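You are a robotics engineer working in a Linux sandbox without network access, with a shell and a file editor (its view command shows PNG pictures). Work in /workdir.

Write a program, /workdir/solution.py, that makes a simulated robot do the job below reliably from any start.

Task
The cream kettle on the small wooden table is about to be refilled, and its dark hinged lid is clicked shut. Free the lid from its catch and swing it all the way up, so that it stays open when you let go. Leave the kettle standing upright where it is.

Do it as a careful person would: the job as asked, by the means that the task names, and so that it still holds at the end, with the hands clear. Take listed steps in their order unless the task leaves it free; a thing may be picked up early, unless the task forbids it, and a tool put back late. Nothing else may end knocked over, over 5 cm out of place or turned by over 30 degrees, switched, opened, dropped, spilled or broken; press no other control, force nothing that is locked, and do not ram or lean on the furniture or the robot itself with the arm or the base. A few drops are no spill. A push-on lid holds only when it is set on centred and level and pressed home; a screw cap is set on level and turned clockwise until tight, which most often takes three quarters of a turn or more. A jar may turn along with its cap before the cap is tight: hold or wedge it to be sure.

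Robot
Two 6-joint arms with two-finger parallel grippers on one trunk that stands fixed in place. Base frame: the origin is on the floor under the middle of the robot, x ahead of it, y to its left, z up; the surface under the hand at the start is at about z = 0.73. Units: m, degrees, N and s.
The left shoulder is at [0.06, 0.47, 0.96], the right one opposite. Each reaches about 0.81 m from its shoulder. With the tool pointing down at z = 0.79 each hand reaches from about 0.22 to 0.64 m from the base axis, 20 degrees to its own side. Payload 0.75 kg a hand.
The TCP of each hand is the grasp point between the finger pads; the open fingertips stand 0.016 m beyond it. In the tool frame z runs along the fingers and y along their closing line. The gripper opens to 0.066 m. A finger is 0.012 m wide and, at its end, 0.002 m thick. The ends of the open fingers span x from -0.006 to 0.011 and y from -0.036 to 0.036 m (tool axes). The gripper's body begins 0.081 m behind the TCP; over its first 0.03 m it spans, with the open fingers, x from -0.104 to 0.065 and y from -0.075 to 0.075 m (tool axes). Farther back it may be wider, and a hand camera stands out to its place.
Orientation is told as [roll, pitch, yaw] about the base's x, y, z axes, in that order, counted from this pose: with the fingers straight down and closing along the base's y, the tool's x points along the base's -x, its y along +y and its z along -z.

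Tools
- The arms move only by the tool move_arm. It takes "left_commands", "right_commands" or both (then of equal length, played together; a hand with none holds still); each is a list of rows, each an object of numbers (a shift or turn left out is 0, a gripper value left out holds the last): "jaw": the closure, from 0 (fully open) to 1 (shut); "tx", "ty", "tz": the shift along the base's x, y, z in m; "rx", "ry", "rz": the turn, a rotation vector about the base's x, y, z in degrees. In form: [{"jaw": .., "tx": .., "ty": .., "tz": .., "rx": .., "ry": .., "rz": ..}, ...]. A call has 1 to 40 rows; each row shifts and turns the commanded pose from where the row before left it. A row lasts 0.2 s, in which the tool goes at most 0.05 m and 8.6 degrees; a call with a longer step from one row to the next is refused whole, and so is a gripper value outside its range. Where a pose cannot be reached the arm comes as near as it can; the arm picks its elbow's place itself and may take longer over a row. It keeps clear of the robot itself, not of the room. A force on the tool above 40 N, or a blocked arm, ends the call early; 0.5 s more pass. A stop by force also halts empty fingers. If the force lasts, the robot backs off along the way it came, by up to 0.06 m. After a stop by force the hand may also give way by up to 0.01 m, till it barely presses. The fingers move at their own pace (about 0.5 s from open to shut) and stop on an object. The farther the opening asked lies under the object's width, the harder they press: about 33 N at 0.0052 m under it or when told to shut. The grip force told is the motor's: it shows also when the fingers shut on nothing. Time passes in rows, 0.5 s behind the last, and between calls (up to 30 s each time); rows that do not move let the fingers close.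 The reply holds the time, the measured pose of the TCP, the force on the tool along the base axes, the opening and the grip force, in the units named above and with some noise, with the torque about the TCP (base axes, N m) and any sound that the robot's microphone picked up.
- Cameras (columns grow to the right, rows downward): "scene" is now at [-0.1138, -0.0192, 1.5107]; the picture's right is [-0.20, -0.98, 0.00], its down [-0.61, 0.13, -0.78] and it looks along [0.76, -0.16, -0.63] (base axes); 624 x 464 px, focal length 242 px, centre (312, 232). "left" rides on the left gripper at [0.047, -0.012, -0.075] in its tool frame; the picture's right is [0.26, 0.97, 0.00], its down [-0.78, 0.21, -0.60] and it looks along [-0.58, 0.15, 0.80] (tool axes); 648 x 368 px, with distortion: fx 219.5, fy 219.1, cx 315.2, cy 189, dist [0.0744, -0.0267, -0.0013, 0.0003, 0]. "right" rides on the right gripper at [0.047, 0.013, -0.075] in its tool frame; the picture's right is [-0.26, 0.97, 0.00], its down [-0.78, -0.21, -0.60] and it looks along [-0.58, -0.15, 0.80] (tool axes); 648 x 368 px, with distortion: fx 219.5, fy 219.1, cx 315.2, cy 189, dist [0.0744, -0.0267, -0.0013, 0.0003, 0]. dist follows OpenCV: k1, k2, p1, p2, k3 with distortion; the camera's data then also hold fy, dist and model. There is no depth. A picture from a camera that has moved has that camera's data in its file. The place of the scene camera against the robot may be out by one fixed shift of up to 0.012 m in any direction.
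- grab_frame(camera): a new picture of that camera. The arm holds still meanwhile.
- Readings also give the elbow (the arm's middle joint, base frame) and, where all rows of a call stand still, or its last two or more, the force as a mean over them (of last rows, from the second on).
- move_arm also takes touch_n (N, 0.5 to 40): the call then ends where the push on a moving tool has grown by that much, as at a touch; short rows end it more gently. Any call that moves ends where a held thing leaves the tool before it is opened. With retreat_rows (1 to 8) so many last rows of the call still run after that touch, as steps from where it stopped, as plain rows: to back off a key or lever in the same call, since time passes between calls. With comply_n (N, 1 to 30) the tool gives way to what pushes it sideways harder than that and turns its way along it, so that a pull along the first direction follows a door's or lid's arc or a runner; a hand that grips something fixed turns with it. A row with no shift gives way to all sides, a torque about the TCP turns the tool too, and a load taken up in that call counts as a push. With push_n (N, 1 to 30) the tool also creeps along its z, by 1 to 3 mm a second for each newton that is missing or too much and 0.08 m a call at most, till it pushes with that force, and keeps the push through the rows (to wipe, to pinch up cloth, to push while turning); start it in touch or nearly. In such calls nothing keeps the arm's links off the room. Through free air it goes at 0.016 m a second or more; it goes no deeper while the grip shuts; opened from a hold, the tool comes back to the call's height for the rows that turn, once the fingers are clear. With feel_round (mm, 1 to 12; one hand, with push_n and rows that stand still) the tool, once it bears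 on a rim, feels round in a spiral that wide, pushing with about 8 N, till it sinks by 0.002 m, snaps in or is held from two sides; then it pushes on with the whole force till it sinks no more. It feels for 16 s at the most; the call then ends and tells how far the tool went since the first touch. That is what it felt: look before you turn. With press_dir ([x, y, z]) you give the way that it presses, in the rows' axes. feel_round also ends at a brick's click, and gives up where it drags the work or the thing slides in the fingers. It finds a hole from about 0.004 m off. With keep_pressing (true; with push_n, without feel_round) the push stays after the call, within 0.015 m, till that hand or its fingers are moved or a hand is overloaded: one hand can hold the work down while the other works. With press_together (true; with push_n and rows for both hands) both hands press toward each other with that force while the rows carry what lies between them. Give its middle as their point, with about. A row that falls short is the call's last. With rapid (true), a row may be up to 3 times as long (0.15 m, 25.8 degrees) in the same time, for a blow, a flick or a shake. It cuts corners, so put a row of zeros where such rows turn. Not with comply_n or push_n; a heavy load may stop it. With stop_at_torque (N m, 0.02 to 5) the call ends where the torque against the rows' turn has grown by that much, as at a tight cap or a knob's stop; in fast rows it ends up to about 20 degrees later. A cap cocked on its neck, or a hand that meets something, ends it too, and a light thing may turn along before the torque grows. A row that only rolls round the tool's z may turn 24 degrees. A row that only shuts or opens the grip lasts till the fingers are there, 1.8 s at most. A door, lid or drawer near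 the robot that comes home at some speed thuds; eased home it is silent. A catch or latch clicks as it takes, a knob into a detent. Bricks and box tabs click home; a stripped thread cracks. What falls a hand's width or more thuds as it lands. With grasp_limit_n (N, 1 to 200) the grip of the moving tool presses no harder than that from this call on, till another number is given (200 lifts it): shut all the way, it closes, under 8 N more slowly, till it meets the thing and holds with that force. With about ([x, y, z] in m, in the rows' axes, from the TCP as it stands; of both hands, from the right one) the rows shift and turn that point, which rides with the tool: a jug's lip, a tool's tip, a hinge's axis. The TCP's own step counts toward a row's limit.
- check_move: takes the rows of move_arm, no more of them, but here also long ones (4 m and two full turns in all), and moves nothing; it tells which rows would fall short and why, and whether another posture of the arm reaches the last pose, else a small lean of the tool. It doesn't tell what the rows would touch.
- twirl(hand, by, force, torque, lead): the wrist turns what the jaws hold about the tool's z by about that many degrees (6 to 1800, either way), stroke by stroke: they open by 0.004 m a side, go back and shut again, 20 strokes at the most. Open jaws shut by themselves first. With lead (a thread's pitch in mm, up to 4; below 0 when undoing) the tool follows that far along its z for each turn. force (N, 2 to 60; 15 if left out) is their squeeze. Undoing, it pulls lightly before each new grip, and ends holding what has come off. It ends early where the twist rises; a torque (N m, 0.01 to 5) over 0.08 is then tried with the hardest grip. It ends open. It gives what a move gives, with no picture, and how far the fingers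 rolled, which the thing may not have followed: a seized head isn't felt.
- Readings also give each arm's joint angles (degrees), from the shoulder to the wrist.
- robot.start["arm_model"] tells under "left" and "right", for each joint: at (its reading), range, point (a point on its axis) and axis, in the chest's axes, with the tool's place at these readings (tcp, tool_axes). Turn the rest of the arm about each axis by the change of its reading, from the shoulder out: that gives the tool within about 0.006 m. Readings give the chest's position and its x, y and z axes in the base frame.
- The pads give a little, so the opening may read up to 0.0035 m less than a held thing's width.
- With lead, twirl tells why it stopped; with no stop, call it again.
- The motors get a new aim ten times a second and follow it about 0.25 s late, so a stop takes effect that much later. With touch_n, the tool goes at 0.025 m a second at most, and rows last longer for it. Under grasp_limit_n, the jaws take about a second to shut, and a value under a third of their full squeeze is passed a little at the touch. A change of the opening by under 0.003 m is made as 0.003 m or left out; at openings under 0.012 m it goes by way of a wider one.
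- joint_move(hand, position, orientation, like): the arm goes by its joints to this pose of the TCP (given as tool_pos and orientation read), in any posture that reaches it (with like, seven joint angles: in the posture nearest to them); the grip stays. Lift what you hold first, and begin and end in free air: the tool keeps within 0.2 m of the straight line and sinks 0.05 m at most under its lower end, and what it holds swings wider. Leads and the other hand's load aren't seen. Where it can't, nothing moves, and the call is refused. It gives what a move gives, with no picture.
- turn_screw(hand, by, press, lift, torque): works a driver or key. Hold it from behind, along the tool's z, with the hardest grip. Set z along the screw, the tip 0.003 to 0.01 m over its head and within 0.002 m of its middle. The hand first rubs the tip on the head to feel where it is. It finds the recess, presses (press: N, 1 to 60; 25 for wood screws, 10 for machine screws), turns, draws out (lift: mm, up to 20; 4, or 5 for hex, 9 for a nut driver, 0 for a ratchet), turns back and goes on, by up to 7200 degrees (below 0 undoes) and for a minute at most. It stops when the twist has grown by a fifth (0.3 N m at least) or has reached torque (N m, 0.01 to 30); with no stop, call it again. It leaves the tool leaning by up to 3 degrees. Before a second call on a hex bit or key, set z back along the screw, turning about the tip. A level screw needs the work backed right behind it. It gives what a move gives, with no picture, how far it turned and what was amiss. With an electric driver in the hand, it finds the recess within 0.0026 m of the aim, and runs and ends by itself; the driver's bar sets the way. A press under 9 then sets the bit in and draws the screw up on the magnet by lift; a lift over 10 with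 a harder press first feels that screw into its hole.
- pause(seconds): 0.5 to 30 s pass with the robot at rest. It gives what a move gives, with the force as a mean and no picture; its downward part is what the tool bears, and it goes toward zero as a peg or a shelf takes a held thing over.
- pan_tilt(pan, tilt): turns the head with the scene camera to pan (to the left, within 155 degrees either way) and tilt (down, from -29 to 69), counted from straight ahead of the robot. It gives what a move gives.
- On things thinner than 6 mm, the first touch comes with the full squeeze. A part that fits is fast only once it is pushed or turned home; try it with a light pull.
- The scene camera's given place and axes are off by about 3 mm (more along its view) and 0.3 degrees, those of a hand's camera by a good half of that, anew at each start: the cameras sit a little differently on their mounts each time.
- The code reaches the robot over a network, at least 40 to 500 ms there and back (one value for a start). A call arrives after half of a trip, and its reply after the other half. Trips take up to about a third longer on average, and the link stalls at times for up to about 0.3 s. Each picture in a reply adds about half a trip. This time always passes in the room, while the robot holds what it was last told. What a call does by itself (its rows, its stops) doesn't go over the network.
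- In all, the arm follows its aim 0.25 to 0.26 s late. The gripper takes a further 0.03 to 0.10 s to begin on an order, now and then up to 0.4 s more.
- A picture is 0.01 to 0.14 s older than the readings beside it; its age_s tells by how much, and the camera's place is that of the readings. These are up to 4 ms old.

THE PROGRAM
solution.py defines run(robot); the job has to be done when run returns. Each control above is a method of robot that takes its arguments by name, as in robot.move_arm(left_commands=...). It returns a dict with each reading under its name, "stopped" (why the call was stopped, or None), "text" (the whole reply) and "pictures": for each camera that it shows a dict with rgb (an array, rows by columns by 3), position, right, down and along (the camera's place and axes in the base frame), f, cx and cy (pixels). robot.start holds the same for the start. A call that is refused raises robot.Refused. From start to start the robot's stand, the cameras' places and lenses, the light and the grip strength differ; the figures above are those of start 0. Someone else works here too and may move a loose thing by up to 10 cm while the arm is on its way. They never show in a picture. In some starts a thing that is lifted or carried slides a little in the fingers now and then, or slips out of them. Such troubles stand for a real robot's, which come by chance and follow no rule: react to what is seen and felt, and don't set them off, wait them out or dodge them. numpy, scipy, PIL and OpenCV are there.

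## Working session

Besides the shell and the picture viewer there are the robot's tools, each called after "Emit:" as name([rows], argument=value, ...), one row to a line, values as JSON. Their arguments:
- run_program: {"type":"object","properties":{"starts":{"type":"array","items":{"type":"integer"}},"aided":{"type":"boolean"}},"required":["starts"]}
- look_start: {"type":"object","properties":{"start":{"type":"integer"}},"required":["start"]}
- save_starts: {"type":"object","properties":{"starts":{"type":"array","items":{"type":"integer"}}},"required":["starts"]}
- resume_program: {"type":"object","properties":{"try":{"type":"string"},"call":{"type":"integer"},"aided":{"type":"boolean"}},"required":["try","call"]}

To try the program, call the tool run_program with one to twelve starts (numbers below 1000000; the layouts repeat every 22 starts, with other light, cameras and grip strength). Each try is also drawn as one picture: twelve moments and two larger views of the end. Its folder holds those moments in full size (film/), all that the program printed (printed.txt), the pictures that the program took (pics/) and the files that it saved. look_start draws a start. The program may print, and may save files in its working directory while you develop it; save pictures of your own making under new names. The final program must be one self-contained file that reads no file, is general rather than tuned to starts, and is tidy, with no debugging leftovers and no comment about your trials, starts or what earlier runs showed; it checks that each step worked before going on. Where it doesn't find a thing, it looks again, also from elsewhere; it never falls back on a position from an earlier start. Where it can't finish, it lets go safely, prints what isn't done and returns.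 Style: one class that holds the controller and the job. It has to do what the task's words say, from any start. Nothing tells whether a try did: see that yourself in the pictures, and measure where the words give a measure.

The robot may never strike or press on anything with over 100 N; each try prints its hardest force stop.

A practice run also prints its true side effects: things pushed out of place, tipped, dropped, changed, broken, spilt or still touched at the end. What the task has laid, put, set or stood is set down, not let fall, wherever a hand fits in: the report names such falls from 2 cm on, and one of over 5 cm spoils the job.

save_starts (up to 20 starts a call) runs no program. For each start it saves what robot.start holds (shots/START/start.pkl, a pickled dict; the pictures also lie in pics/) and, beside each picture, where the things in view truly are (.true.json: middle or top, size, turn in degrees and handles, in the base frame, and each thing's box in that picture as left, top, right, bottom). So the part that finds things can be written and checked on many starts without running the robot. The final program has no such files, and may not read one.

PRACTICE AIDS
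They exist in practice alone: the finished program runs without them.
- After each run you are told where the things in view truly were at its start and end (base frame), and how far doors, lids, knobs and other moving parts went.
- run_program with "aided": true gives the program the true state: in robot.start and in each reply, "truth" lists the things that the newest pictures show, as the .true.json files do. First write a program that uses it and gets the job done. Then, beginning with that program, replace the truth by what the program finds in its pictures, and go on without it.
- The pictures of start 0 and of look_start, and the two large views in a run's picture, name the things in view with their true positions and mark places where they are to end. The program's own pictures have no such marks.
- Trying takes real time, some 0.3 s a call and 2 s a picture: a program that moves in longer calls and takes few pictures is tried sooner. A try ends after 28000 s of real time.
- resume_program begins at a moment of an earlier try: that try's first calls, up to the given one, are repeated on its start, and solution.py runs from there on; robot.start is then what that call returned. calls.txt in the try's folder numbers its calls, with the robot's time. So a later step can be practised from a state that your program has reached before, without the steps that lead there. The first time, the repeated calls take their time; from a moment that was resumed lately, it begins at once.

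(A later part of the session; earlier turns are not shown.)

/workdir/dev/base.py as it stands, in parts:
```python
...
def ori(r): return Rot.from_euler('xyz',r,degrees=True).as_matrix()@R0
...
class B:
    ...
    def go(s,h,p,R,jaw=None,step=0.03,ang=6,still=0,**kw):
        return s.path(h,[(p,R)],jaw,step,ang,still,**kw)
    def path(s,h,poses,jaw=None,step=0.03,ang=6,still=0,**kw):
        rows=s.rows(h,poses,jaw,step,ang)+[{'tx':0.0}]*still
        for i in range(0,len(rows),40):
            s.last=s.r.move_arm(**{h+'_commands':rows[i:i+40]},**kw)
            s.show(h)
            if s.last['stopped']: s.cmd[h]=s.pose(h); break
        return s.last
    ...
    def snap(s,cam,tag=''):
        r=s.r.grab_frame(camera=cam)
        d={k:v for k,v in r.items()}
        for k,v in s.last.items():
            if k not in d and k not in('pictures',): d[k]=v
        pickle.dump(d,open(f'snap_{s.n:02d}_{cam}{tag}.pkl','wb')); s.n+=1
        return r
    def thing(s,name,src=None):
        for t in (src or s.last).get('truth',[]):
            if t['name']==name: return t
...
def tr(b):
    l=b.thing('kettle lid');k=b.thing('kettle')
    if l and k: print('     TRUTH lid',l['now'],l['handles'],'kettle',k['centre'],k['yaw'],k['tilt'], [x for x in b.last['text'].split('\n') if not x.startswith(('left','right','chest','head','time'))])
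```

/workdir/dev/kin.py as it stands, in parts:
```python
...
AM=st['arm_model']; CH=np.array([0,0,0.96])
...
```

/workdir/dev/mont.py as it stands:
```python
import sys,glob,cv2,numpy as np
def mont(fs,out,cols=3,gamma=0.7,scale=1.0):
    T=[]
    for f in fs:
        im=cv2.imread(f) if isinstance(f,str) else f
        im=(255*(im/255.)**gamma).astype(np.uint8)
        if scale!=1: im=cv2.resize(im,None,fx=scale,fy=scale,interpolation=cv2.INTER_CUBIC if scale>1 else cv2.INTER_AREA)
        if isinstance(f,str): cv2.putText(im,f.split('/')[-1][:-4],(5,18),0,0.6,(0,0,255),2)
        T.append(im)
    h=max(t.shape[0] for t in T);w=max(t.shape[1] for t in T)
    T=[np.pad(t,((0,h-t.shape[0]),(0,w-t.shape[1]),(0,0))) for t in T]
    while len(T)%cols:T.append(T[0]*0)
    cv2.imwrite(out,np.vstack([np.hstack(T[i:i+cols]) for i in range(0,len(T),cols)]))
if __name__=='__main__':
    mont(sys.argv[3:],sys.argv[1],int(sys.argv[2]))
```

View /workdir/dev/v.png

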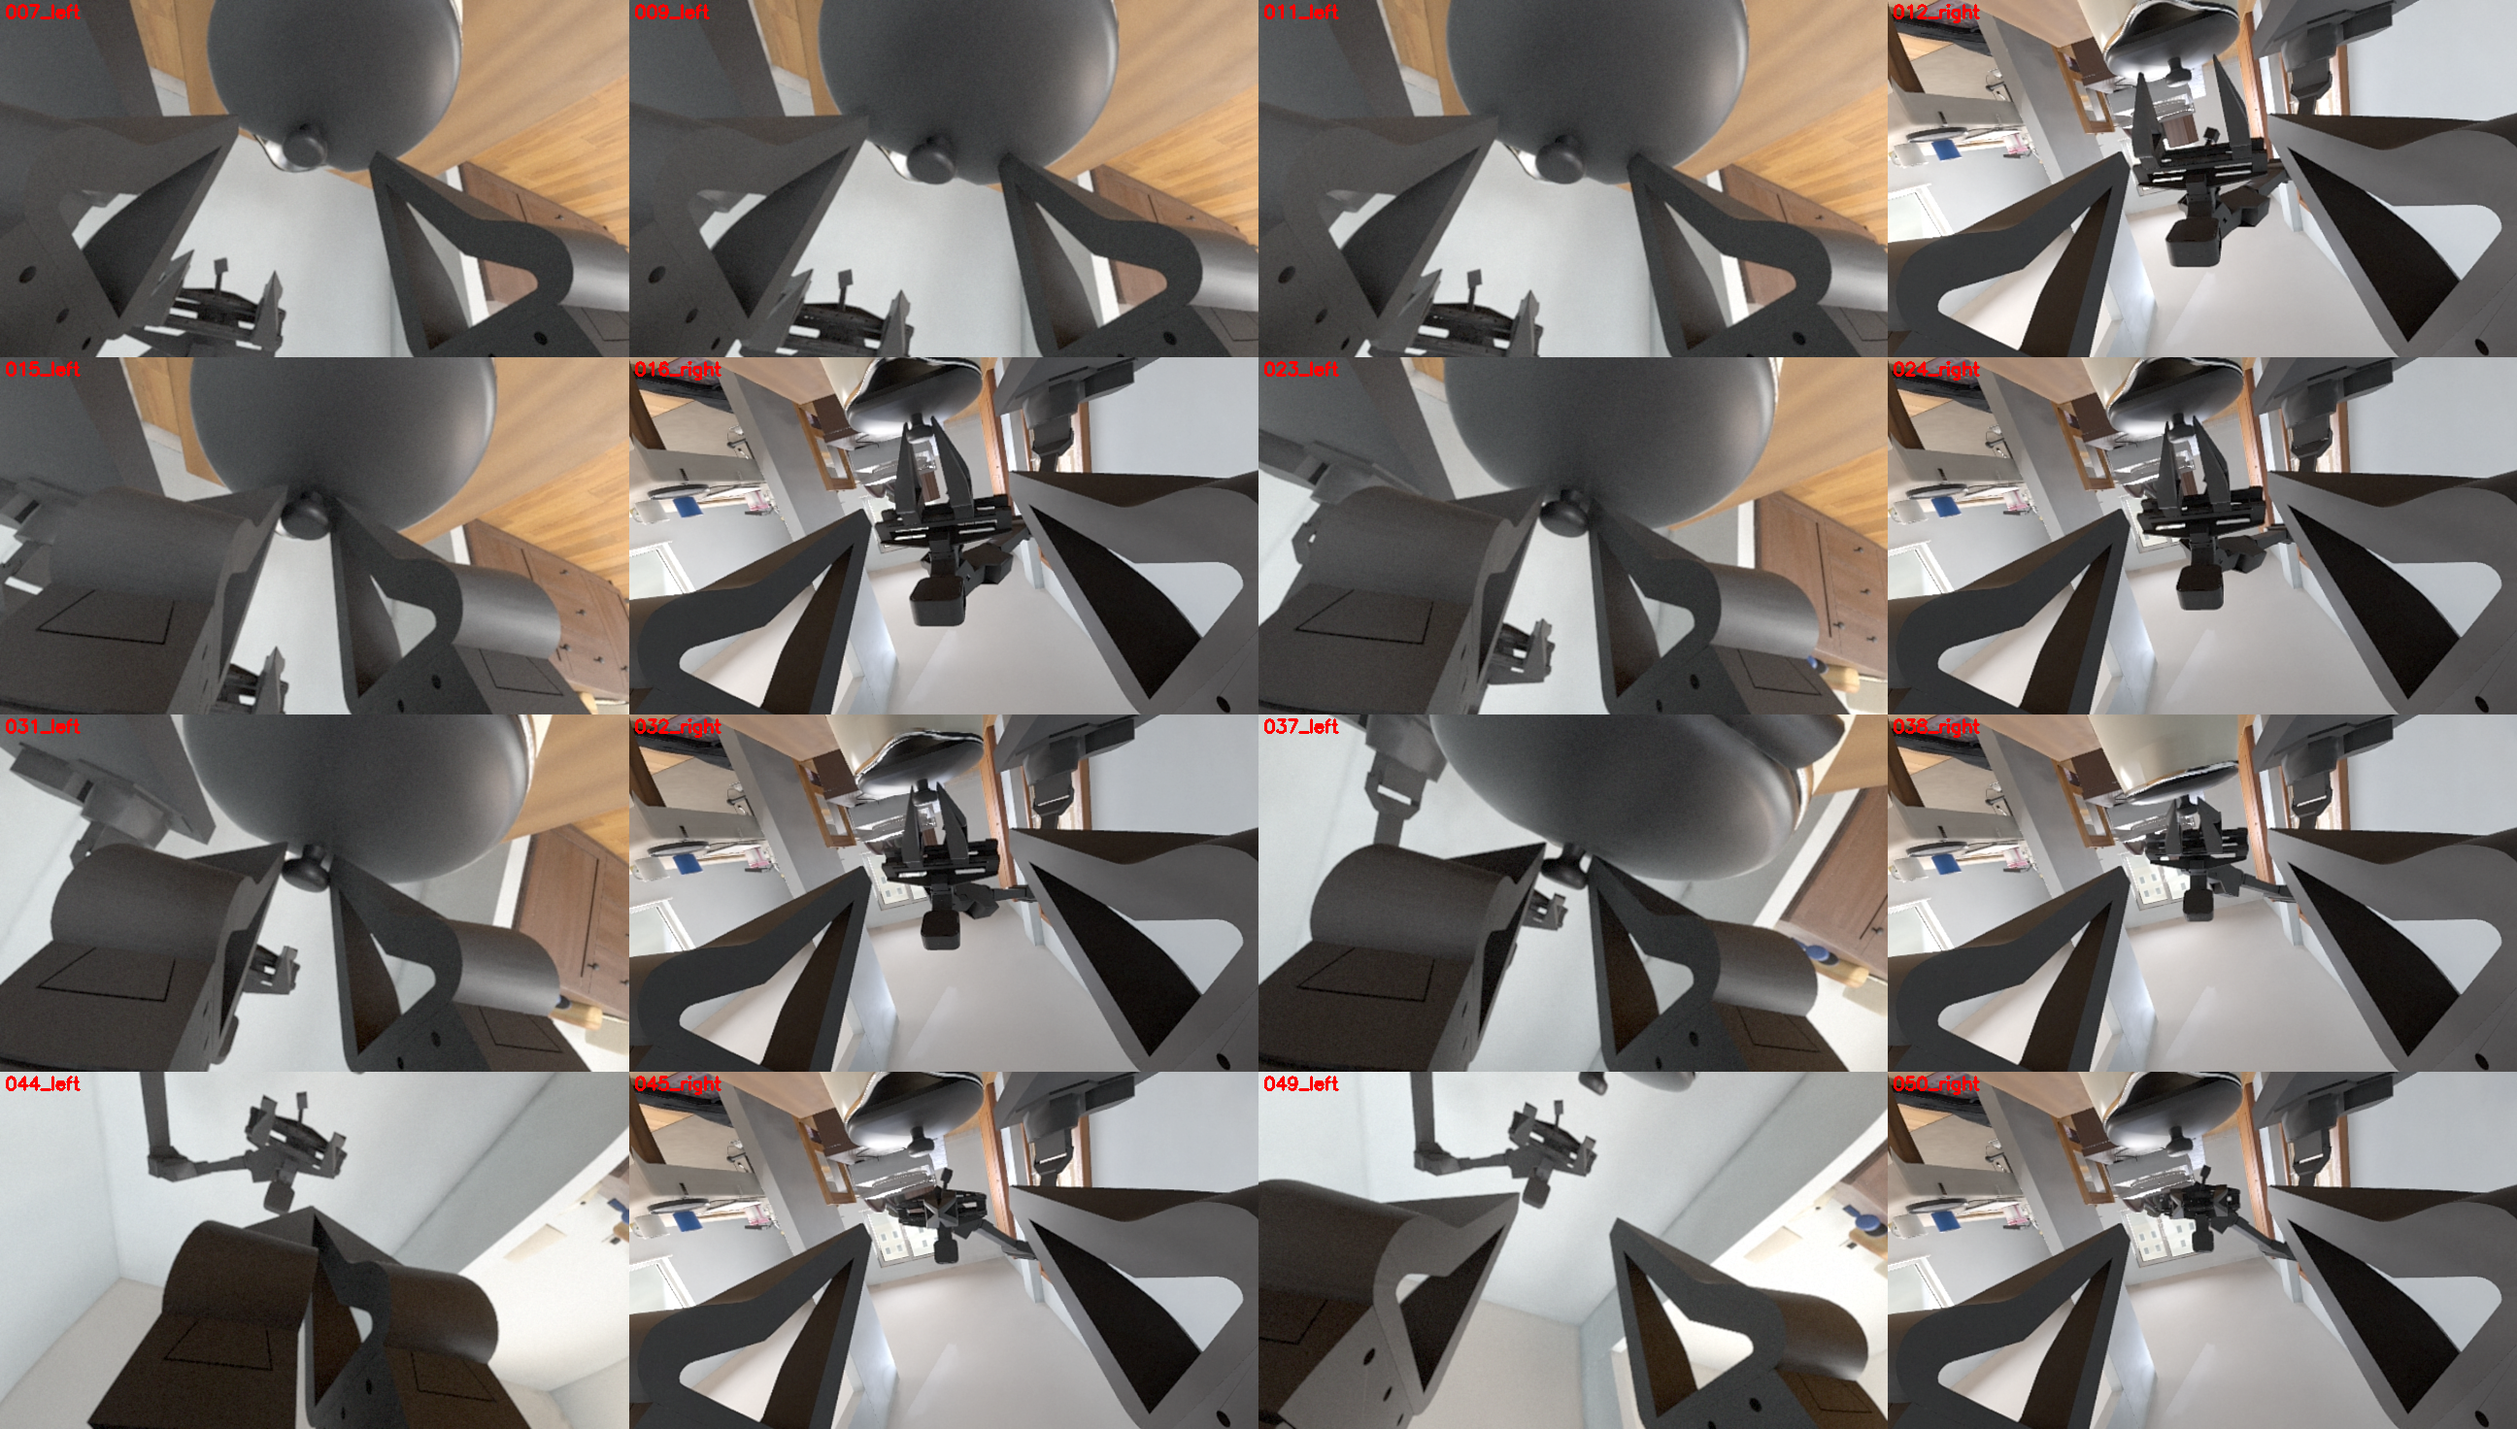

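```bash
cd /workdir; cat >> dev/kin.py <<'E'
def jac(h,q):
    m=AM[h]; R=np.eye(3); t=np.zeros(3); A=[];P=[]
    for i in range(7):
        if i==2: continue
        a=np.array(m['axis'][i]); p=np.array(m['point'][i])
        P.append(R@p+t); A.append(R@a)
        Ri=Rot.from_rotvec(a/np.linalg.norm(a)*np.radians(q[i]-m['at'][i])).as_matrix()
        t=t+R@(p-Ri@p); R=R@Ri
    x=R@np.array(m['tcp'])+t
    return np.array([np.r_[np.cross(a,x-p),a] for a,p in zip(A,P)]).T
E
cat > dev/tq.py <<'E'
import sys,re;sys.path.insert(0,'/workdir/dev')
from kin import *
np.set_printoptions(precision=2,suppress=True,linewidth=200,formatter={'float':lambda x:f'{x:6.2f}'})
pq={}
for l in open(sys.argv[1]):
    m=re.match(r'(left|right) t (\S+) pos \[(.*?)\] err \[(.*?)\] rerr \[(.*?)\] F (\[.*?\]) T (\[.*?\]) w .* q (\[.*?\])',l)
    if not m: continue
    h=m[1];q=np.array(eval(m[8]));J=jac(h,q)
    tau=J.T@np.r_[eval(m[6]),eval(m[7])]
    dq=np.linalg.solve(J,np.r_[np.array(m[4].split(),float)/1000,np.radians(np.array(m[5].split(),float))])
    mv=(q-pq.get(h,q))[[0,1,3,4,5,6]];pq[h]=q
    print(h[0],m[2].rjust(5),'tau',tau,'qerr',np.degrees(dq),'moved',mv)
E
python3 dev/tq.py runs/003_start0/printed.txt; echo; python3 dev/tq.py runs/004_start0/printed.txt
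```

```text
r   2.0 tau [  0.07  -0.28  -4.99   0.04  -3.16   0.06] qerr [ -0.28   1.24  -1.47   0.84   1.11   0.29] moved [  0.00   0.00   0.00   0.00   0.00   0.00]
l   6.4 tau [  1.75   1.32   4.24  -0.00   3.98   0.01] qerr [ -0.30   0.70  -0.94   1.20   1.64   0.04] moved [  0.00   0.00   0.00   0.00   0.00   0.00]
l   8.0 tau [ -0.35  -3.69  -3.27   0.45  -1.27   0.08] qerr [ -0.56   0.28  -1.15   1.33   1.75  -0.22] moved [  1.30   2.50   3.50   0.00  -6.80  -0.70]
l   9.6 tau [ -0.54  -3.81  -2.99   0.33  -0.90   0.05] qerr [ -0.57   0.19  -0.91   1.49   1.60  -0.38] moved [  1.00   2.90   1.00   0.00  -4.00  -0.20]
l  11.9 tau [ -2.04   1.25  -4.52   0.72  -3.34  -0.03] qerr [ -0.27   2.07  -0.57   0.14   2.02   0.26] moved [-10.30 -18.60  37.90  32.80 -22.80 -33.40]
l  13.5 tau [  1.83  -0.10   4.56  -0.93   3.32  -0.10] qerr [ -0.42  -0.60   0.54  -0.21   1.84   0.31] moved [  3.40   4.00  -2.90   0.70  -4.50   0.10]
l  15.7 tau [ -2.26   2.44  -2.95   1.02  -3.07  -0.06] qerr [ -0.30   1.62  -0.65  -1.31   1.22   1.53] moved [-17.30 -10.70  26.30  34.20  11.70 -41.10]
l  18.1 tau [  1.65   3.71   7.17  -0.27   5.64  -0.03] qerr [ -0.62   0.47  -0.45   1.53   1.31  -0.47] moved [ 21.60  19.50 -65.00 -67.40  25.80  74.80]
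l  20.9 tau [  0.38  -0.70  -4.93   0.39  -3.17  -0.05] qerr [ -0.07   1.33  -1.24   1.17   0.41  -0.55] moved [-10.50 -40.70  41.80 -16.50  17.10  48.40]
r  24.1 tau [  0.91   2.35   6.65  -0.57   4.55   0.04] qerr [ -0.60   0.88  -1.88   0.82   2.63   0.16] moved [  5.40  28.80 -21.50  14.50 -20.40 -55.50]
r  25.7 tau [ -0.81  -2.85  -2.72  -0.01  -0.65  -0.03] qerr [ -0.78   0.33  -1.73   0.90   2.44  -0.40] moved [  1.40   2.40   4.50   0.10  -7.60  -0.90]
r  28.1 tau [ -1.83   0.72  -4.71   1.04  -2.88  -0.02] qerr [ -0.32   2.00  -1.15  -0.45   2.25   0.70] moved [-12.90 -11.20  30.60  39.80 -19.60 -39.20]
r  30.1 tau [  0.12  -2.45  -2.62   1.04  -0.09  -0.06] qerr [ -0.29  -0.59  -0.65  -1.49   1.22   1.42] moved [ -9.20  -0.40  14.40  30.50   7.20 -34.90]
r  33.9 tau [  0.58   2.34   6.85  -0.57   4.41   0.00] qerr [ -0.69  -0.89   1.05   1.06  -0.05  -0.61] moved [ 20.70   7.40 -46.50 -70.30  17.20 134.40]

r   2.0 tau [  0.07  -0.28  -4.99   0.04  -3.16   0.06] qerr [ -0.28   1.24  -1.47   0.84   1.11   0.29] moved [  0.00   0.00   0.00   0.00   0.00   0.00]
l   6.2 tau [  2.35   3.12   7.35  -0.22   5.78  -0.01] qerr [ -0.32   0.48  -0.51   1.22   1.47  -0.44] moved [  0.00   0.00   0.00   0.00   0.00   0.00]
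r  10.0 tau [  2.83  -0.39   3.74  -1.68   1.88   0.02] qerr [ -0.26  -0.62   0.39  -1.10   1.29   1.19] moved [-19.20  15.20  29.40  80.90 -36.80 -126.40]
l  11.4 tau [ -0.12  -3.10  -2.56   0.29  -0.84   0.02] qerr [ -0.42   0.69  -1.33   1.22   1.82  -0.31] moved [  1.00   3.90  -0.20   0.10  -4.00   0.00]
l  13.4 tau [ -0.75  -3.48  -1.52  -0.01   0.36   0.03] qerr [ -0.55   0.11  -0.92   1.24   1.88  -0.46] moved [  0.40   1.40   0.10   0.00  -1.90  -0.20]
l  14.8 tau [  0.39  -1.00   4.19  -0.41   4.91   0.00] qerr [ -0.69  -0.74  -0.08   1.28   1.80  -0.65] moved [  0.10   0.10   0.00   0.00  -0.10   0.00]
l  17.2 tau [  1.05   0.03   4.92  -0.14   4.81  -0.01] qerr [ -0.39  -0.53  -0.48   1.26   1.57  -0.72] moved [  0.30   0.20  -0.40   0.00  -0.20  -0.10]
l  19.0 tau [ -1.13  -8.28  -8.76   0.45  -4.39  -0.01] qerr [ -0.34   0.29  -1.31   1.08   2.15  -0.66] moved [ -0.50  -1.30   2.90   1.90  -2.70  -1.70]
l  20.4 tau [ -1.70  -6.71  -8.36   0.19  -4.59  -0.04] qerr [ -0.26   0.63  -1.18   1.01   1.93  -0.63] moved [ -0.50  -1.40   3.20   2.20  -2.90  -1.90]
l  21.8 tau [ -1.10  -5.19  -8.33   0.50  -5.03  -0.08] qerr [ -0.29   0.87  -0.84   1.29   1.49  -0.98] moved [ -0.60  -1.50   3.60   2.80  -3.40  -2.60]
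l  23.2 tau [ -1.06  -3.74  -7.61   0.43  -4.87  -0.14] qerr [ -0.05   1.42  -1.32   0.56   1.65  -0.37] moved [ -0.40  -1.10   2.40   1.90  -2.40  -1.70]
l  24.6 tau [ -0.93  -2.32  -6.62   0.42  -4.45  -0.25] qerr [ -0.02   1.38  -0.50   1.09   1.09  -1.47] moved [ -0.60  -1.60   3.90   3.60  -3.20  -3.80]
l  26.4 tau [ -0.50  -1.55  -6.72   0.52  -4.57  -0.31] qerr [  0.07   1.78  -0.90   0.38   1.57  -0.88] moved [ -0.60  -1.00   2.30   2.30  -1.70  -2.20]
l  27.9 tau [ -0.84  -0.47  -6.15   0.50  -4.32  -0.27] qerr [  0.04   1.86  -0.64   0.17   1.57  -0.82] moved [ -0.70  -1.30   2.90   3.40  -2.10  -3.40]
l  29.3 tau [ -1.60   0.24  -5.77   0.28  -4.23  -0.33] qerr [ -0.09   2.43  -0.96   0.53   1.92  -1.02] moved [ -0.70  -0.70   2.40   4.00  -1.60  -3.60]
l  30.7 tau [ -1.81   1.15  -5.17   0.33  -4.05  -0.24] qerr [  0.01   2.52  -0.91  -0.40   1.84  -0.26] moved [ -0.60  -1.00   2.40   3.10  -1.70  -3.00]
l  32.1 tau [ -2.43   1.96  -4.86   0.15  -4.08  -0.28] qerr [ -0.13   3.02  -1.17  -0.18   2.22  -0.48] moved [ -0.80  -0.70   2.30   4.50  -1.20  -4.40]
l  34.3 tau [ -2.27   4.55  -3.07  -0.06  -3.62  -0.32] qerr [ -0.08   3.32  -0.92  -1.67   1.88   0.70] moved [ -1.90  -2.10   6.30  11.20  -2.60 -11.20]
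l  36.1 tau [ -2.55   6.71  -1.21  -0.32  -3.63  -0.26] qerr [ -0.08   3.72  -0.65  -2.10   1.36   0.96] moved [ -1.80  -1.30   5.60  12.60  -0.50 -12.70]
l  37.9 tau [ -2.48   9.06   0.22  -0.49  -4.20  -0.21] qerr [ -0.17   4.19  -0.73  -2.76   1.04   1.23] moved [ -1.90  -0.60   5.00  12.30   1.60 -12.60]
l  40.1 tau [ -2.62  10.32   1.20  -0.64  -4.70  -0.19] qerr [ -0.13   4.45  -0.70  -3.12   0.23   1.63] moved [ -1.80  -0.10   4.40  10.70   3.50 -10.70]
l  42.3 tau [  0.74  -0.39   0.37  -0.26   0.09  -0.04] qerr [ -0.21   2.10  -0.62  -2.05   0.92   1.80] moved [ -1.70  -1.60   3.40  10.00   6.20  -8.80]
l  44.5 tau [ -1.62   3.14  -0.69   0.56  -2.24   0.01] qerr [  0.31   1.10  -0.49  -0.23  -0.72   0.37] moved [ -0.70  -0.10   2.40   7.40   3.40  -7.30]
l  46.2 tau [ -0.57  -0.40  -1.81   0.74  -0.81  -0.02] qerr [  0.08  -0.19  -0.45  -0.06  -0.33  -0.05] moved [ -1.20   0.00   1.90   4.50   5.80  -5.00]
l  48.4 tau [ -0.18  -0.75  -0.72   0.41  -0.17   0.02] qerr [ -0.02  -0.22  -0.26   0.01  -0.11   0.19] moved [ -0.10   0.00   0.20   0.30   0.20   0.10]
l  50.4 tau [ -1.76   4.66  -0.69   0.92  -3.19   0.12] qerr [  0.18   0.93  -0.26   0.25  -0.16   0.63] moved [ -6.00  -2.40   6.70  -3.60   5.30  -0.70]
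```

```bash
cd /workdir; head -20 runs/004_start0/calls.txt; cat dev/base.py > solution.py; cat >> solution.py <<'E'
def run(robot):
    b=B(robot)
    p0,R=b.cmd['left']
    for i in range(1,16):
        r=b.go('left',p0+[0,0,.006*i],R,step=.003,ang=2,still=2); tr(b)
        l=b.thing('kettle lid');k=b.thing('kettle')
        if l['now']>3 or k['centre'][2]>.834 or r['stopped']: break
    b.snap('right')
    b.go('left',*b.cmd['left'],still=4);tr(b)
E
```

```text
1 2.0 s move_arm
2 6.2 s move_arm
3 10.0 s move_arm
4 11.4 s move_arm
5 11.6 s grab_frame
6 13.4 s move_arm
7 13.6 s grab_frame
8 14.8 s move_arm
9 15.0 s grab_frame
10 15.1 s grab_frame
11 17.2 s move_arm
12 17.3 s grab_frame
13 17.5 s grab_frame
14 19.0 s move_arm
15 20.4 s move_arm
16 21.8 s move_arm
17 23.2 s move_arm
18 24.6 s move_arm
19 24.8 s grab_frame
20 24.9 s grab_frame
```

Emit:
resume_program(try="runs/004_start0", call=11, aided=true)

```text
start 0: the program ran to its end; ended at 27 s after 7 calls; force stops 1, the hardest at 40 N; side effects: kettle lid is still touched; picture: runs/005_start0/film.png
truly, at the start (base frame, m): kettle lid middle [0.389, -0.032, 0.929], turned to -0.0 degrees (shut 0.0, open 82.0); kettle middle [0.389, -0.004, 0.828], turned 90.0 degrees
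truly, at the end (base frame, m): kettle lid middle [0.387, -0.031, 0.93], turned to 0.0 degrees (shut 0.0, open 82.0); kettle middle [0.387, -0.004, 0.828], turned 91.0 degrees
truly, parts that move: kettle lid turns from 0 (shut) to 82 (open) degrees: -0 at the start, -0 to 0.1 on the way, 0 at the end
left t 18.8 pos [ 0.3873 -0.0487  0.9563] err [ 0.   0.1 -5.9] rerr [ 0.4  0.3 -0.1] F [-18.1, 21.6, -5.2] T [-0.34, -0.29, 0.15] w 0.0225 32.9 q [52.6, 42.6, 0.0, 48.0, 17.1, 70.8, -40.9] stop None pics [] {}
     TRUTH lid -0.0 [[0.389, -0.05, 0.952]] kettle [0.388, -0.006, 0.828] 92.0 0 []
left t 20.4 pos [ 0.3869 -0.0485  0.9564] err [ -0.4   0.3 -11.8] rerr [ 0.8  0.5 -0.3] F [-17.8, 22.9, -8.9] T [-0.38, -0.29, 0.06] w 0.0225 33.2 q [52.6, 43.1, 0.0, 47.0, 16.9, 71.8, -40.8] stop None pics [] {}
     TRUTH lid 0.0 [[0.389, -0.05, 0.952]] kettle [0.388, -0.006, 0.828] 92.0 0 []
left t 22.1 pos [ 0.3868 -0.0475  0.9571] err [ -0.5   1.3 -17.1] rerr [ 1.5  0.8 -0.4] F [-19.6, 25.2, -11.2] T [-0.35, -0.24, 0.06] w 0.0225 32.9 q [52.6, 43.4, 0.0, 46.1, 16.7, 73.0, -40.5] stop None pics [] {}
     TRUTH lid 0.1 [[0.389, -0.049, 0.953]] kettle [0.388, -0.005, 0.828] 91.0 0 []
left t 23.7 pos [ 0.3868 -0.0466  0.9573] err [ -0.5   2.2 -22.9] rerr [ 2.2  1.1 -0.3] F [-16.8, 22.0, -12.4] T [-0.32, -0.2, 0.05] w 0.0225 32.9 q [52.6, 44.0, 0.0, 44.7, 16.3, 74.4, -40.0] stop None pics [] {}
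     TRUTH lid 0.1 [[0.389, -0.048, 0.953]] kettle [0.388, -0.005, 0.828] 91.0 1 []
left t 24.9 pos [ 0.3865 -0.0457  0.9577] err [ -0.8   3.1 -28.5] rerr [ 2.7  1.4 -0.3] F [-1.7, 2.2, -1.0] T [0.05, 0.01, -0.03] w 0.0225 33.1 q [52.6, 44.3, 0.0, 43.9, 16.1, 75.5, -39.7] stop stopped in row 4 (left hand): the force on the tool passed its limit at 40 N (the readings are from after the stop); the commanded pose is now the measured one pics [] {}
     TRUTH lid 0.0 [[0.388, -0.047, 0.954]] kettle [0.388, -0.004, 0.829] 91.0 1 ['stops so far: 1, the hardest at 40 N', 'stopped in row 4 (left hand): the force on the tool passed its limit at 40 N (the readings are from after the stop); the commanded pose is now the measured one']
left t 26.8 pos [ 0.3862 -0.0459  0.9576] err [-0.3 -0.2 -0.1] rerr [ 0.  -0.1 -0.1] F [-1.2, 1.0, -1.2] T [0.26, -0.03, -0.05] w 0.0225 33.6 q [52.6, 44.4, 0.0, 43.9, 16.1, 75.4, -39.8] stop None pics [] {}
     TRUTH lid 0.0 [[0.388, -0.047, 0.954]] kettle [0.387, -0.004, 0.828] 91.0 1 ['stops so far: 1, the hardest at 40 N']
```

```bash
cd /workdir; d=$(ls -d runs/*|tail -1); cut -c1-190 $d/printed.txt; python3 dev/tq.py $d/printed.txt
```

```text
left t 18.8 pos [ 0.3873 -0.0487  0.9563] err [ 0.   0.1 -5.9] rerr [ 0.4  0.3 -0.1] F [-18.1, 21.6, -5.2] T [-0.34, -0.29, 0.15] w 0.0225 32.9 q [52.6, 42.6, 0.0, 48.0, 17.1, 70.8, -40.9] s
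     TRUTH lid -0.0 [[0.389, -0.05, 0.952]] kettle [0.388, -0.006, 0.828] 92.0 0 []
left t 20.4 pos [ 0.3869 -0.0485  0.9564] err [ -0.4   0.3 -11.8] rerr [ 0.8  0.5 -0.3] F [-17.8, 22.9, -8.9] T [-0.38, -0.29, 0.06] w 0.0225 33.2 q [52.6, 43.1, 0.0, 47.0, 16.9, 71.8, -40.8
     TRUTH lid 0.0 [[0.389, -0.05, 0.952]] kettle [0.388, -0.006, 0.828] 92.0 0 []
left t 22.1 pos [ 0.3868 -0.0475  0.9571] err [ -0.5   1.3 -17.1] rerr [ 1.5  0.8 -0.4] F [-19.6, 25.2, -11.2] T [-0.35, -0.24, 0.06] w 0.0225 32.9 q [52.6, 43.4, 0.0, 46.1, 16.7, 73.0, -40.
     TRUTH lid 0.1 [[0.389, -0.049, 0.953]] kettle [0.388, -0.005, 0.828] 91.0 0 []
left t 23.7 pos [ 0.3868 -0.0466  0.9573] err [ -0.5   2.2 -22.9] rerr [ 2.2  1.1 -0.3] F [-16.8, 22.0, -12.4] T [-0.32, -0.2, 0.05] w 0.0225 32.9 q [52.6, 44.0, 0.0, 44.7, 16.3, 74.4, -40.0
     TRUTH lid 0.1 [[0.389, -0.048, 0.953]] kettle [0.388, -0.005, 0.828] 91.0 1 []
left t 24.9 pos [ 0.3865 -0.0457  0.9577] err [ -0.8   3.1 -28.5] rerr [ 2.7  1.4 -0.3] F [-1.7, 2.2, -1.0] T [0.05, 0.01, -0.03] w 0.0225 33.1 q [52.6, 44.3, 0.0, 43.9, 16.1, 75.5, -39.7] s
     TRUTH lid 0.0 [[0.388, -0.047, 0.954]] kettle [0.388, -0.004, 0.829] 91.0 1 ['stops so far: 1, the hardest at 40 N', 'stopped in row 4 (left hand): the force on the tool passed its limi
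left t 26.8 pos [ 0.3862 -0.0459  0.9576] err [-0.3 -0.2 -0.1] rerr [ 0.  -0.1 -0.1] F [-1.2, 1.0, -1.2] T [0.26, -0.03, -0.05] w 0.0225 33.6 q [52.6, 44.4, 0.0, 43.9, 16.1, 75.4, -39.8] sto
     TRUTH lid 0.0 [[0.388, -0.047, 0.954]] kettle [0.387, -0.004, 0.828] 91.0 1 ['stops so far: 1, the hardest at 40 N']
l  18.8 tau [  2.18   2.83   6.63  -0.10   5.20   0.00] qerr [ -0.02   0.52   0.08   0.04  -0.06  -0.15] moved [  0.00   0.00   0.00   0.00   0.00   0.00]
l  20.4 tau [  1.68   5.07   8.03  -0.45   5.56  -0.08] qerr [  0.01   0.90   0.40   0.04  -0.26  -0.40] moved [  0.00   0.50  -1.00  -0.20   1.00   0.10]
l  22.1 tau [  1.85   6.49   9.35  -0.53   6.31  -0.06] qerr [  0.01   1.39   0.33  -0.15   0.07  -0.41] moved [  0.00   0.30  -0.90  -0.20   1.20   0.30]
l  23.7 tau [  1.44   7.24   8.95  -0.60   5.61  -0.05] qerr [  0.02   1.87   0.39  -0.39   0.23  -0.24] moved [  0.00   0.60  -1.40  -0.40   1.40   0.50]
l  24.9 tau [  0.19   0.66   0.89  -0.07   0.64  -0.02] qerr [  0.02   2.14   0.85  -0.44   0.08  -0.30] moved [  0.00   0.30  -0.80  -0.20   1.10   0.30]
l  26.8 tau [  0.34   0.92   0.88  -0.18   0.56  -0.05] qerr [  0.05  -0.04   0.10  -0.06  -0.10  -0.08] moved [  0.00   0.10   0.00   0.00  -0.10  -0.10]
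```

```bash
cd /workdir; cat dev/base.py > solution.py; cat >> solution.py <<'E'
def run(robot):
    b=B(robot)
    lid=b.thing('kettle lid'); c=np.array(lid['centre']); 
    b.go('left',[0.3,0.28,1.12],ori([0,0,-30]))
    def view(h,tcp,R):
        r=b.go(h,np.array(tcp),R,still=3); b.snap(h)
    view('right',c+[-.07,-.02,.16],ori([0,-15,15]))
    view('right',c+[-.11,-.03,.08],ori([0,-35,20]))
    view('right',c+[-.13,-.04,.06],ori([0,-50,20]))
    view('right',c+[-.12,-.10,.05],ori([0,-50,45]))
    view('right',c+[-.03,-.17,.03],ori([0,-50,80]))
    view('right',c+[-.0,-.2,-.03],ori([0,-55,90]))
    view('right',c+[.0,-.12,.04],ori([0,-60,90]))
    view('right',c+[.0,-.07,.14],ori([0,-10,90]))
    view('right',c+[.07,-.05,.12],ori([0,-10,140]))
    b.go('right',c+[.0,-.12,.14],ori([0,-10,90]))
    b.go('right',[0.3,-0.28,1.12],ori([0,0,30]))
    view('left',c+[-.07,.04,.16],ori([0,-15,-15]))
    view('left',c+[-.11,.06,.08],ori([0,-35,-10]))
    view('left',c+[-.12,.08,.06],ori([0,-45,-20]))
    view('left',c+[-.1,.16,.06],ori([0,-45,-50]))
    view('left',c+[0,.2,.06],ori([0,-45,-90]))
    view('left',c+[0,.1,.14],ori([0,-25,-90]))
    b.snap('scene')
E
```

```text
(no output)
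```

Emit:
run_program(starts=[1], aided=true)

```text
start 1: the program ran to its end; ended at 53 s after 34 calls; force stops 0; side effects: none; picture: runs/006_start1/film.png
truly, at the start (base frame, m): kettle lid middle [0.339, 0.018, 0.929], turned to -0.0 degrees (shut 0.0, open 82.0); kettle middle [0.339, 0.046, 0.828], turned 90.0 degrees; kettle switch middle [0.436, 0.07, 0.752], turned to -0.0 degrees (shut 0.0, open 14.0)
truly, at the end (base frame, m): kettle lid middle [0.339, 0.018, 0.929], turned to -0.0 degrees (shut 0.0, open 82.0); kettle middle [0.339, 0.046, 0.828], turned 90.0 degrees; kettle switch middle [0.436, 0.07, 0.752], turned to -0.0 degrees (shut 0.0, open 14.0)
truly, parts that move: kettle lid turns from 0 (shut) to 82 (open) degrees: -0 at the start, -0 to -0 on the way, -0 at the end; kettle switch turns from 0 (shut) to 14 (open) degrees: -0 at the start, -0 to -0 on the way, -0 at the end
stop None pics [] {}
right t 16.8 pos [ 0.2541 -0.1149  0.9656] err [-84.9  67.1  66.6] rerr [ -5.2   2.1 -29.8] F [2.9, 8.6, 1.4] T [-0.4, 0.06, 0.01] w 0.066 0.0 q [61.8, -10.1, 0.0, 134.7, -7.8, 6.0, 9.4] stop None pics [] {}
right t 19.6 pos [ 0.2548 -0.0382  1.0403] err [-84.2  63.8  71.3] rerr [ -4.4   4.8 -29.8] F [-2.8, -11.5, -2.6] T [0.34, 0.03, 0.04] w 0.066 0.1 q [67.4, -5.3, 0.0, 116.5, -16.0, 14.9, 22.5] stop None pics [] {}
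right t 23.0 pos [0.2565 0.0139 1.1347] err [-82.5  65.9  65.7] rerr [ -1.9 -19.1 -22.7] F [-2.7, -12.6, -4.9] T [0.23, 0.01, 0.15] w 0.066 0.0 q [75.5, 40.1, 0.0, 15.7, -22.1, 113.1, -4.0] stop None pics [] {}
right t 26.9 pos [0.3248 0.035  1.1138] err [-84.2  67.   64.8] rerr [ 13.1 -13.4 -22.9] F [-4.2, -8.4, -3.9] T [0.06, -0.11, -0.09] w 0.066 0.1 q [62.6, 36.9, 0.0, 26.3, -0.8, 94.9, -56.1] stop None pics [] {}
right t 30.1 pos [ 0.259  -0.0293  1.1195] err [-80.   72.7  50.5] rerr [ -3.3 -18.7 -22.2] F [8.6, 22.8, 9.7] T [0.33, 0.0, 0.17] w 0.066 0.0 q [73.7, 20.9, 0.0, 52.4, -19.8, 97.4, 0.2] stop None pics [] {}
right t 33.0 pos [ 0.2248 -0.1837  1.1714] err [-75.2  96.3  51.4] rerr [-19.6 -11.8 -10.6] F [5.5, 17.4, 9.6] T [0.23, -0.24, 0.1] w 0.066 0.0 q [69.8, 7.7, 0.0, 61.6, -20.0, 125.4, 40.9] stop None pics [] {}
left t 36.1 pos [0.2669 0.0612 1.0874] err [-2.1  3.2 -1.6] rerr [-0.2  0.5 -0.4] F [-5.2, 16.2, -6.8] T [0.09, 0.14, -0.04] w 0.066 0.0 q [68.1, 13.6, 0.0, 68.1, -11.4, 89.2, 52.0] stop None pics [] {}
left t 39.0 pos [0.2278 0.0783 0.9999] err [-1.2  0.3 -9.1] rerr [ 1.1  0.1 -0.4] F [2.2, -16.1, 2.0] T [0.31, 0.12, 0.2] w 0.066 0.1 q [81.5, 6.2, 0.0, 100.9, -36.4, 66.3, 83.9] stop None pics [] {}
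left t 41.7 pos [0.219  0.0995 0.9833] err [-0.   1.5 -5.7] rerr [ 1.1  0.2 -0.5] F [0.9, -13.9, -0.1] T [0.21, -0.01, 0.3] w 0.066 0.2 q [85.2, -0.6, 0.0, 117.2, -51.3, 54.6, 92.1] stop None pics [] {}
left t 45.0 pos [0.2372 0.1782 0.9885] err [-1.8  0.2 -0.5] rerr [ 0.5  0.9 -0.7] F [3.5, -11.9, 1.0] T [0.38, 0.05, 0.14] w 0.066 0.2 q [64.0, -24.0, 0.0, 138.9, -23.3, 23.5, 31.4] stop None pics [] {}
left t 48.5 pos [0.3346 0.2192 0.9914] err [-4.4  1.2  2.4] rerr [-0.1  1.3 -0.6] F [-11.7, 2.9, -3.1] T [-0.06, -0.21, 0.33] w 0.066 0.0 q [21.4, -5.5, 0.0, 121.6, 51.5, 58.5, -94.9] stop None pics [] {}
left t 51.6 pos [0.3388 0.1224 1.0686] err [-0.2  4.4 -0.4] rerr [-0.1  1.5 -0.2] F [-10.3, 10.8, -8.5] T [-0.34, -0.2, 0.09] w 0.066 0.0 q [42.8, 5.3, 0.0, 85.5, 20.0, 73.7, -50.2] stop None pics [] {}
```

```bash
cd /workdir; d=$(ls -d runs/*|tail -1); echo $d; python3 dev/mont.py dev/v.png 3 $(ls $d/pics/*_{left,right}.png | sort | tail -n +3)
```

```text
runs/006_start1
```

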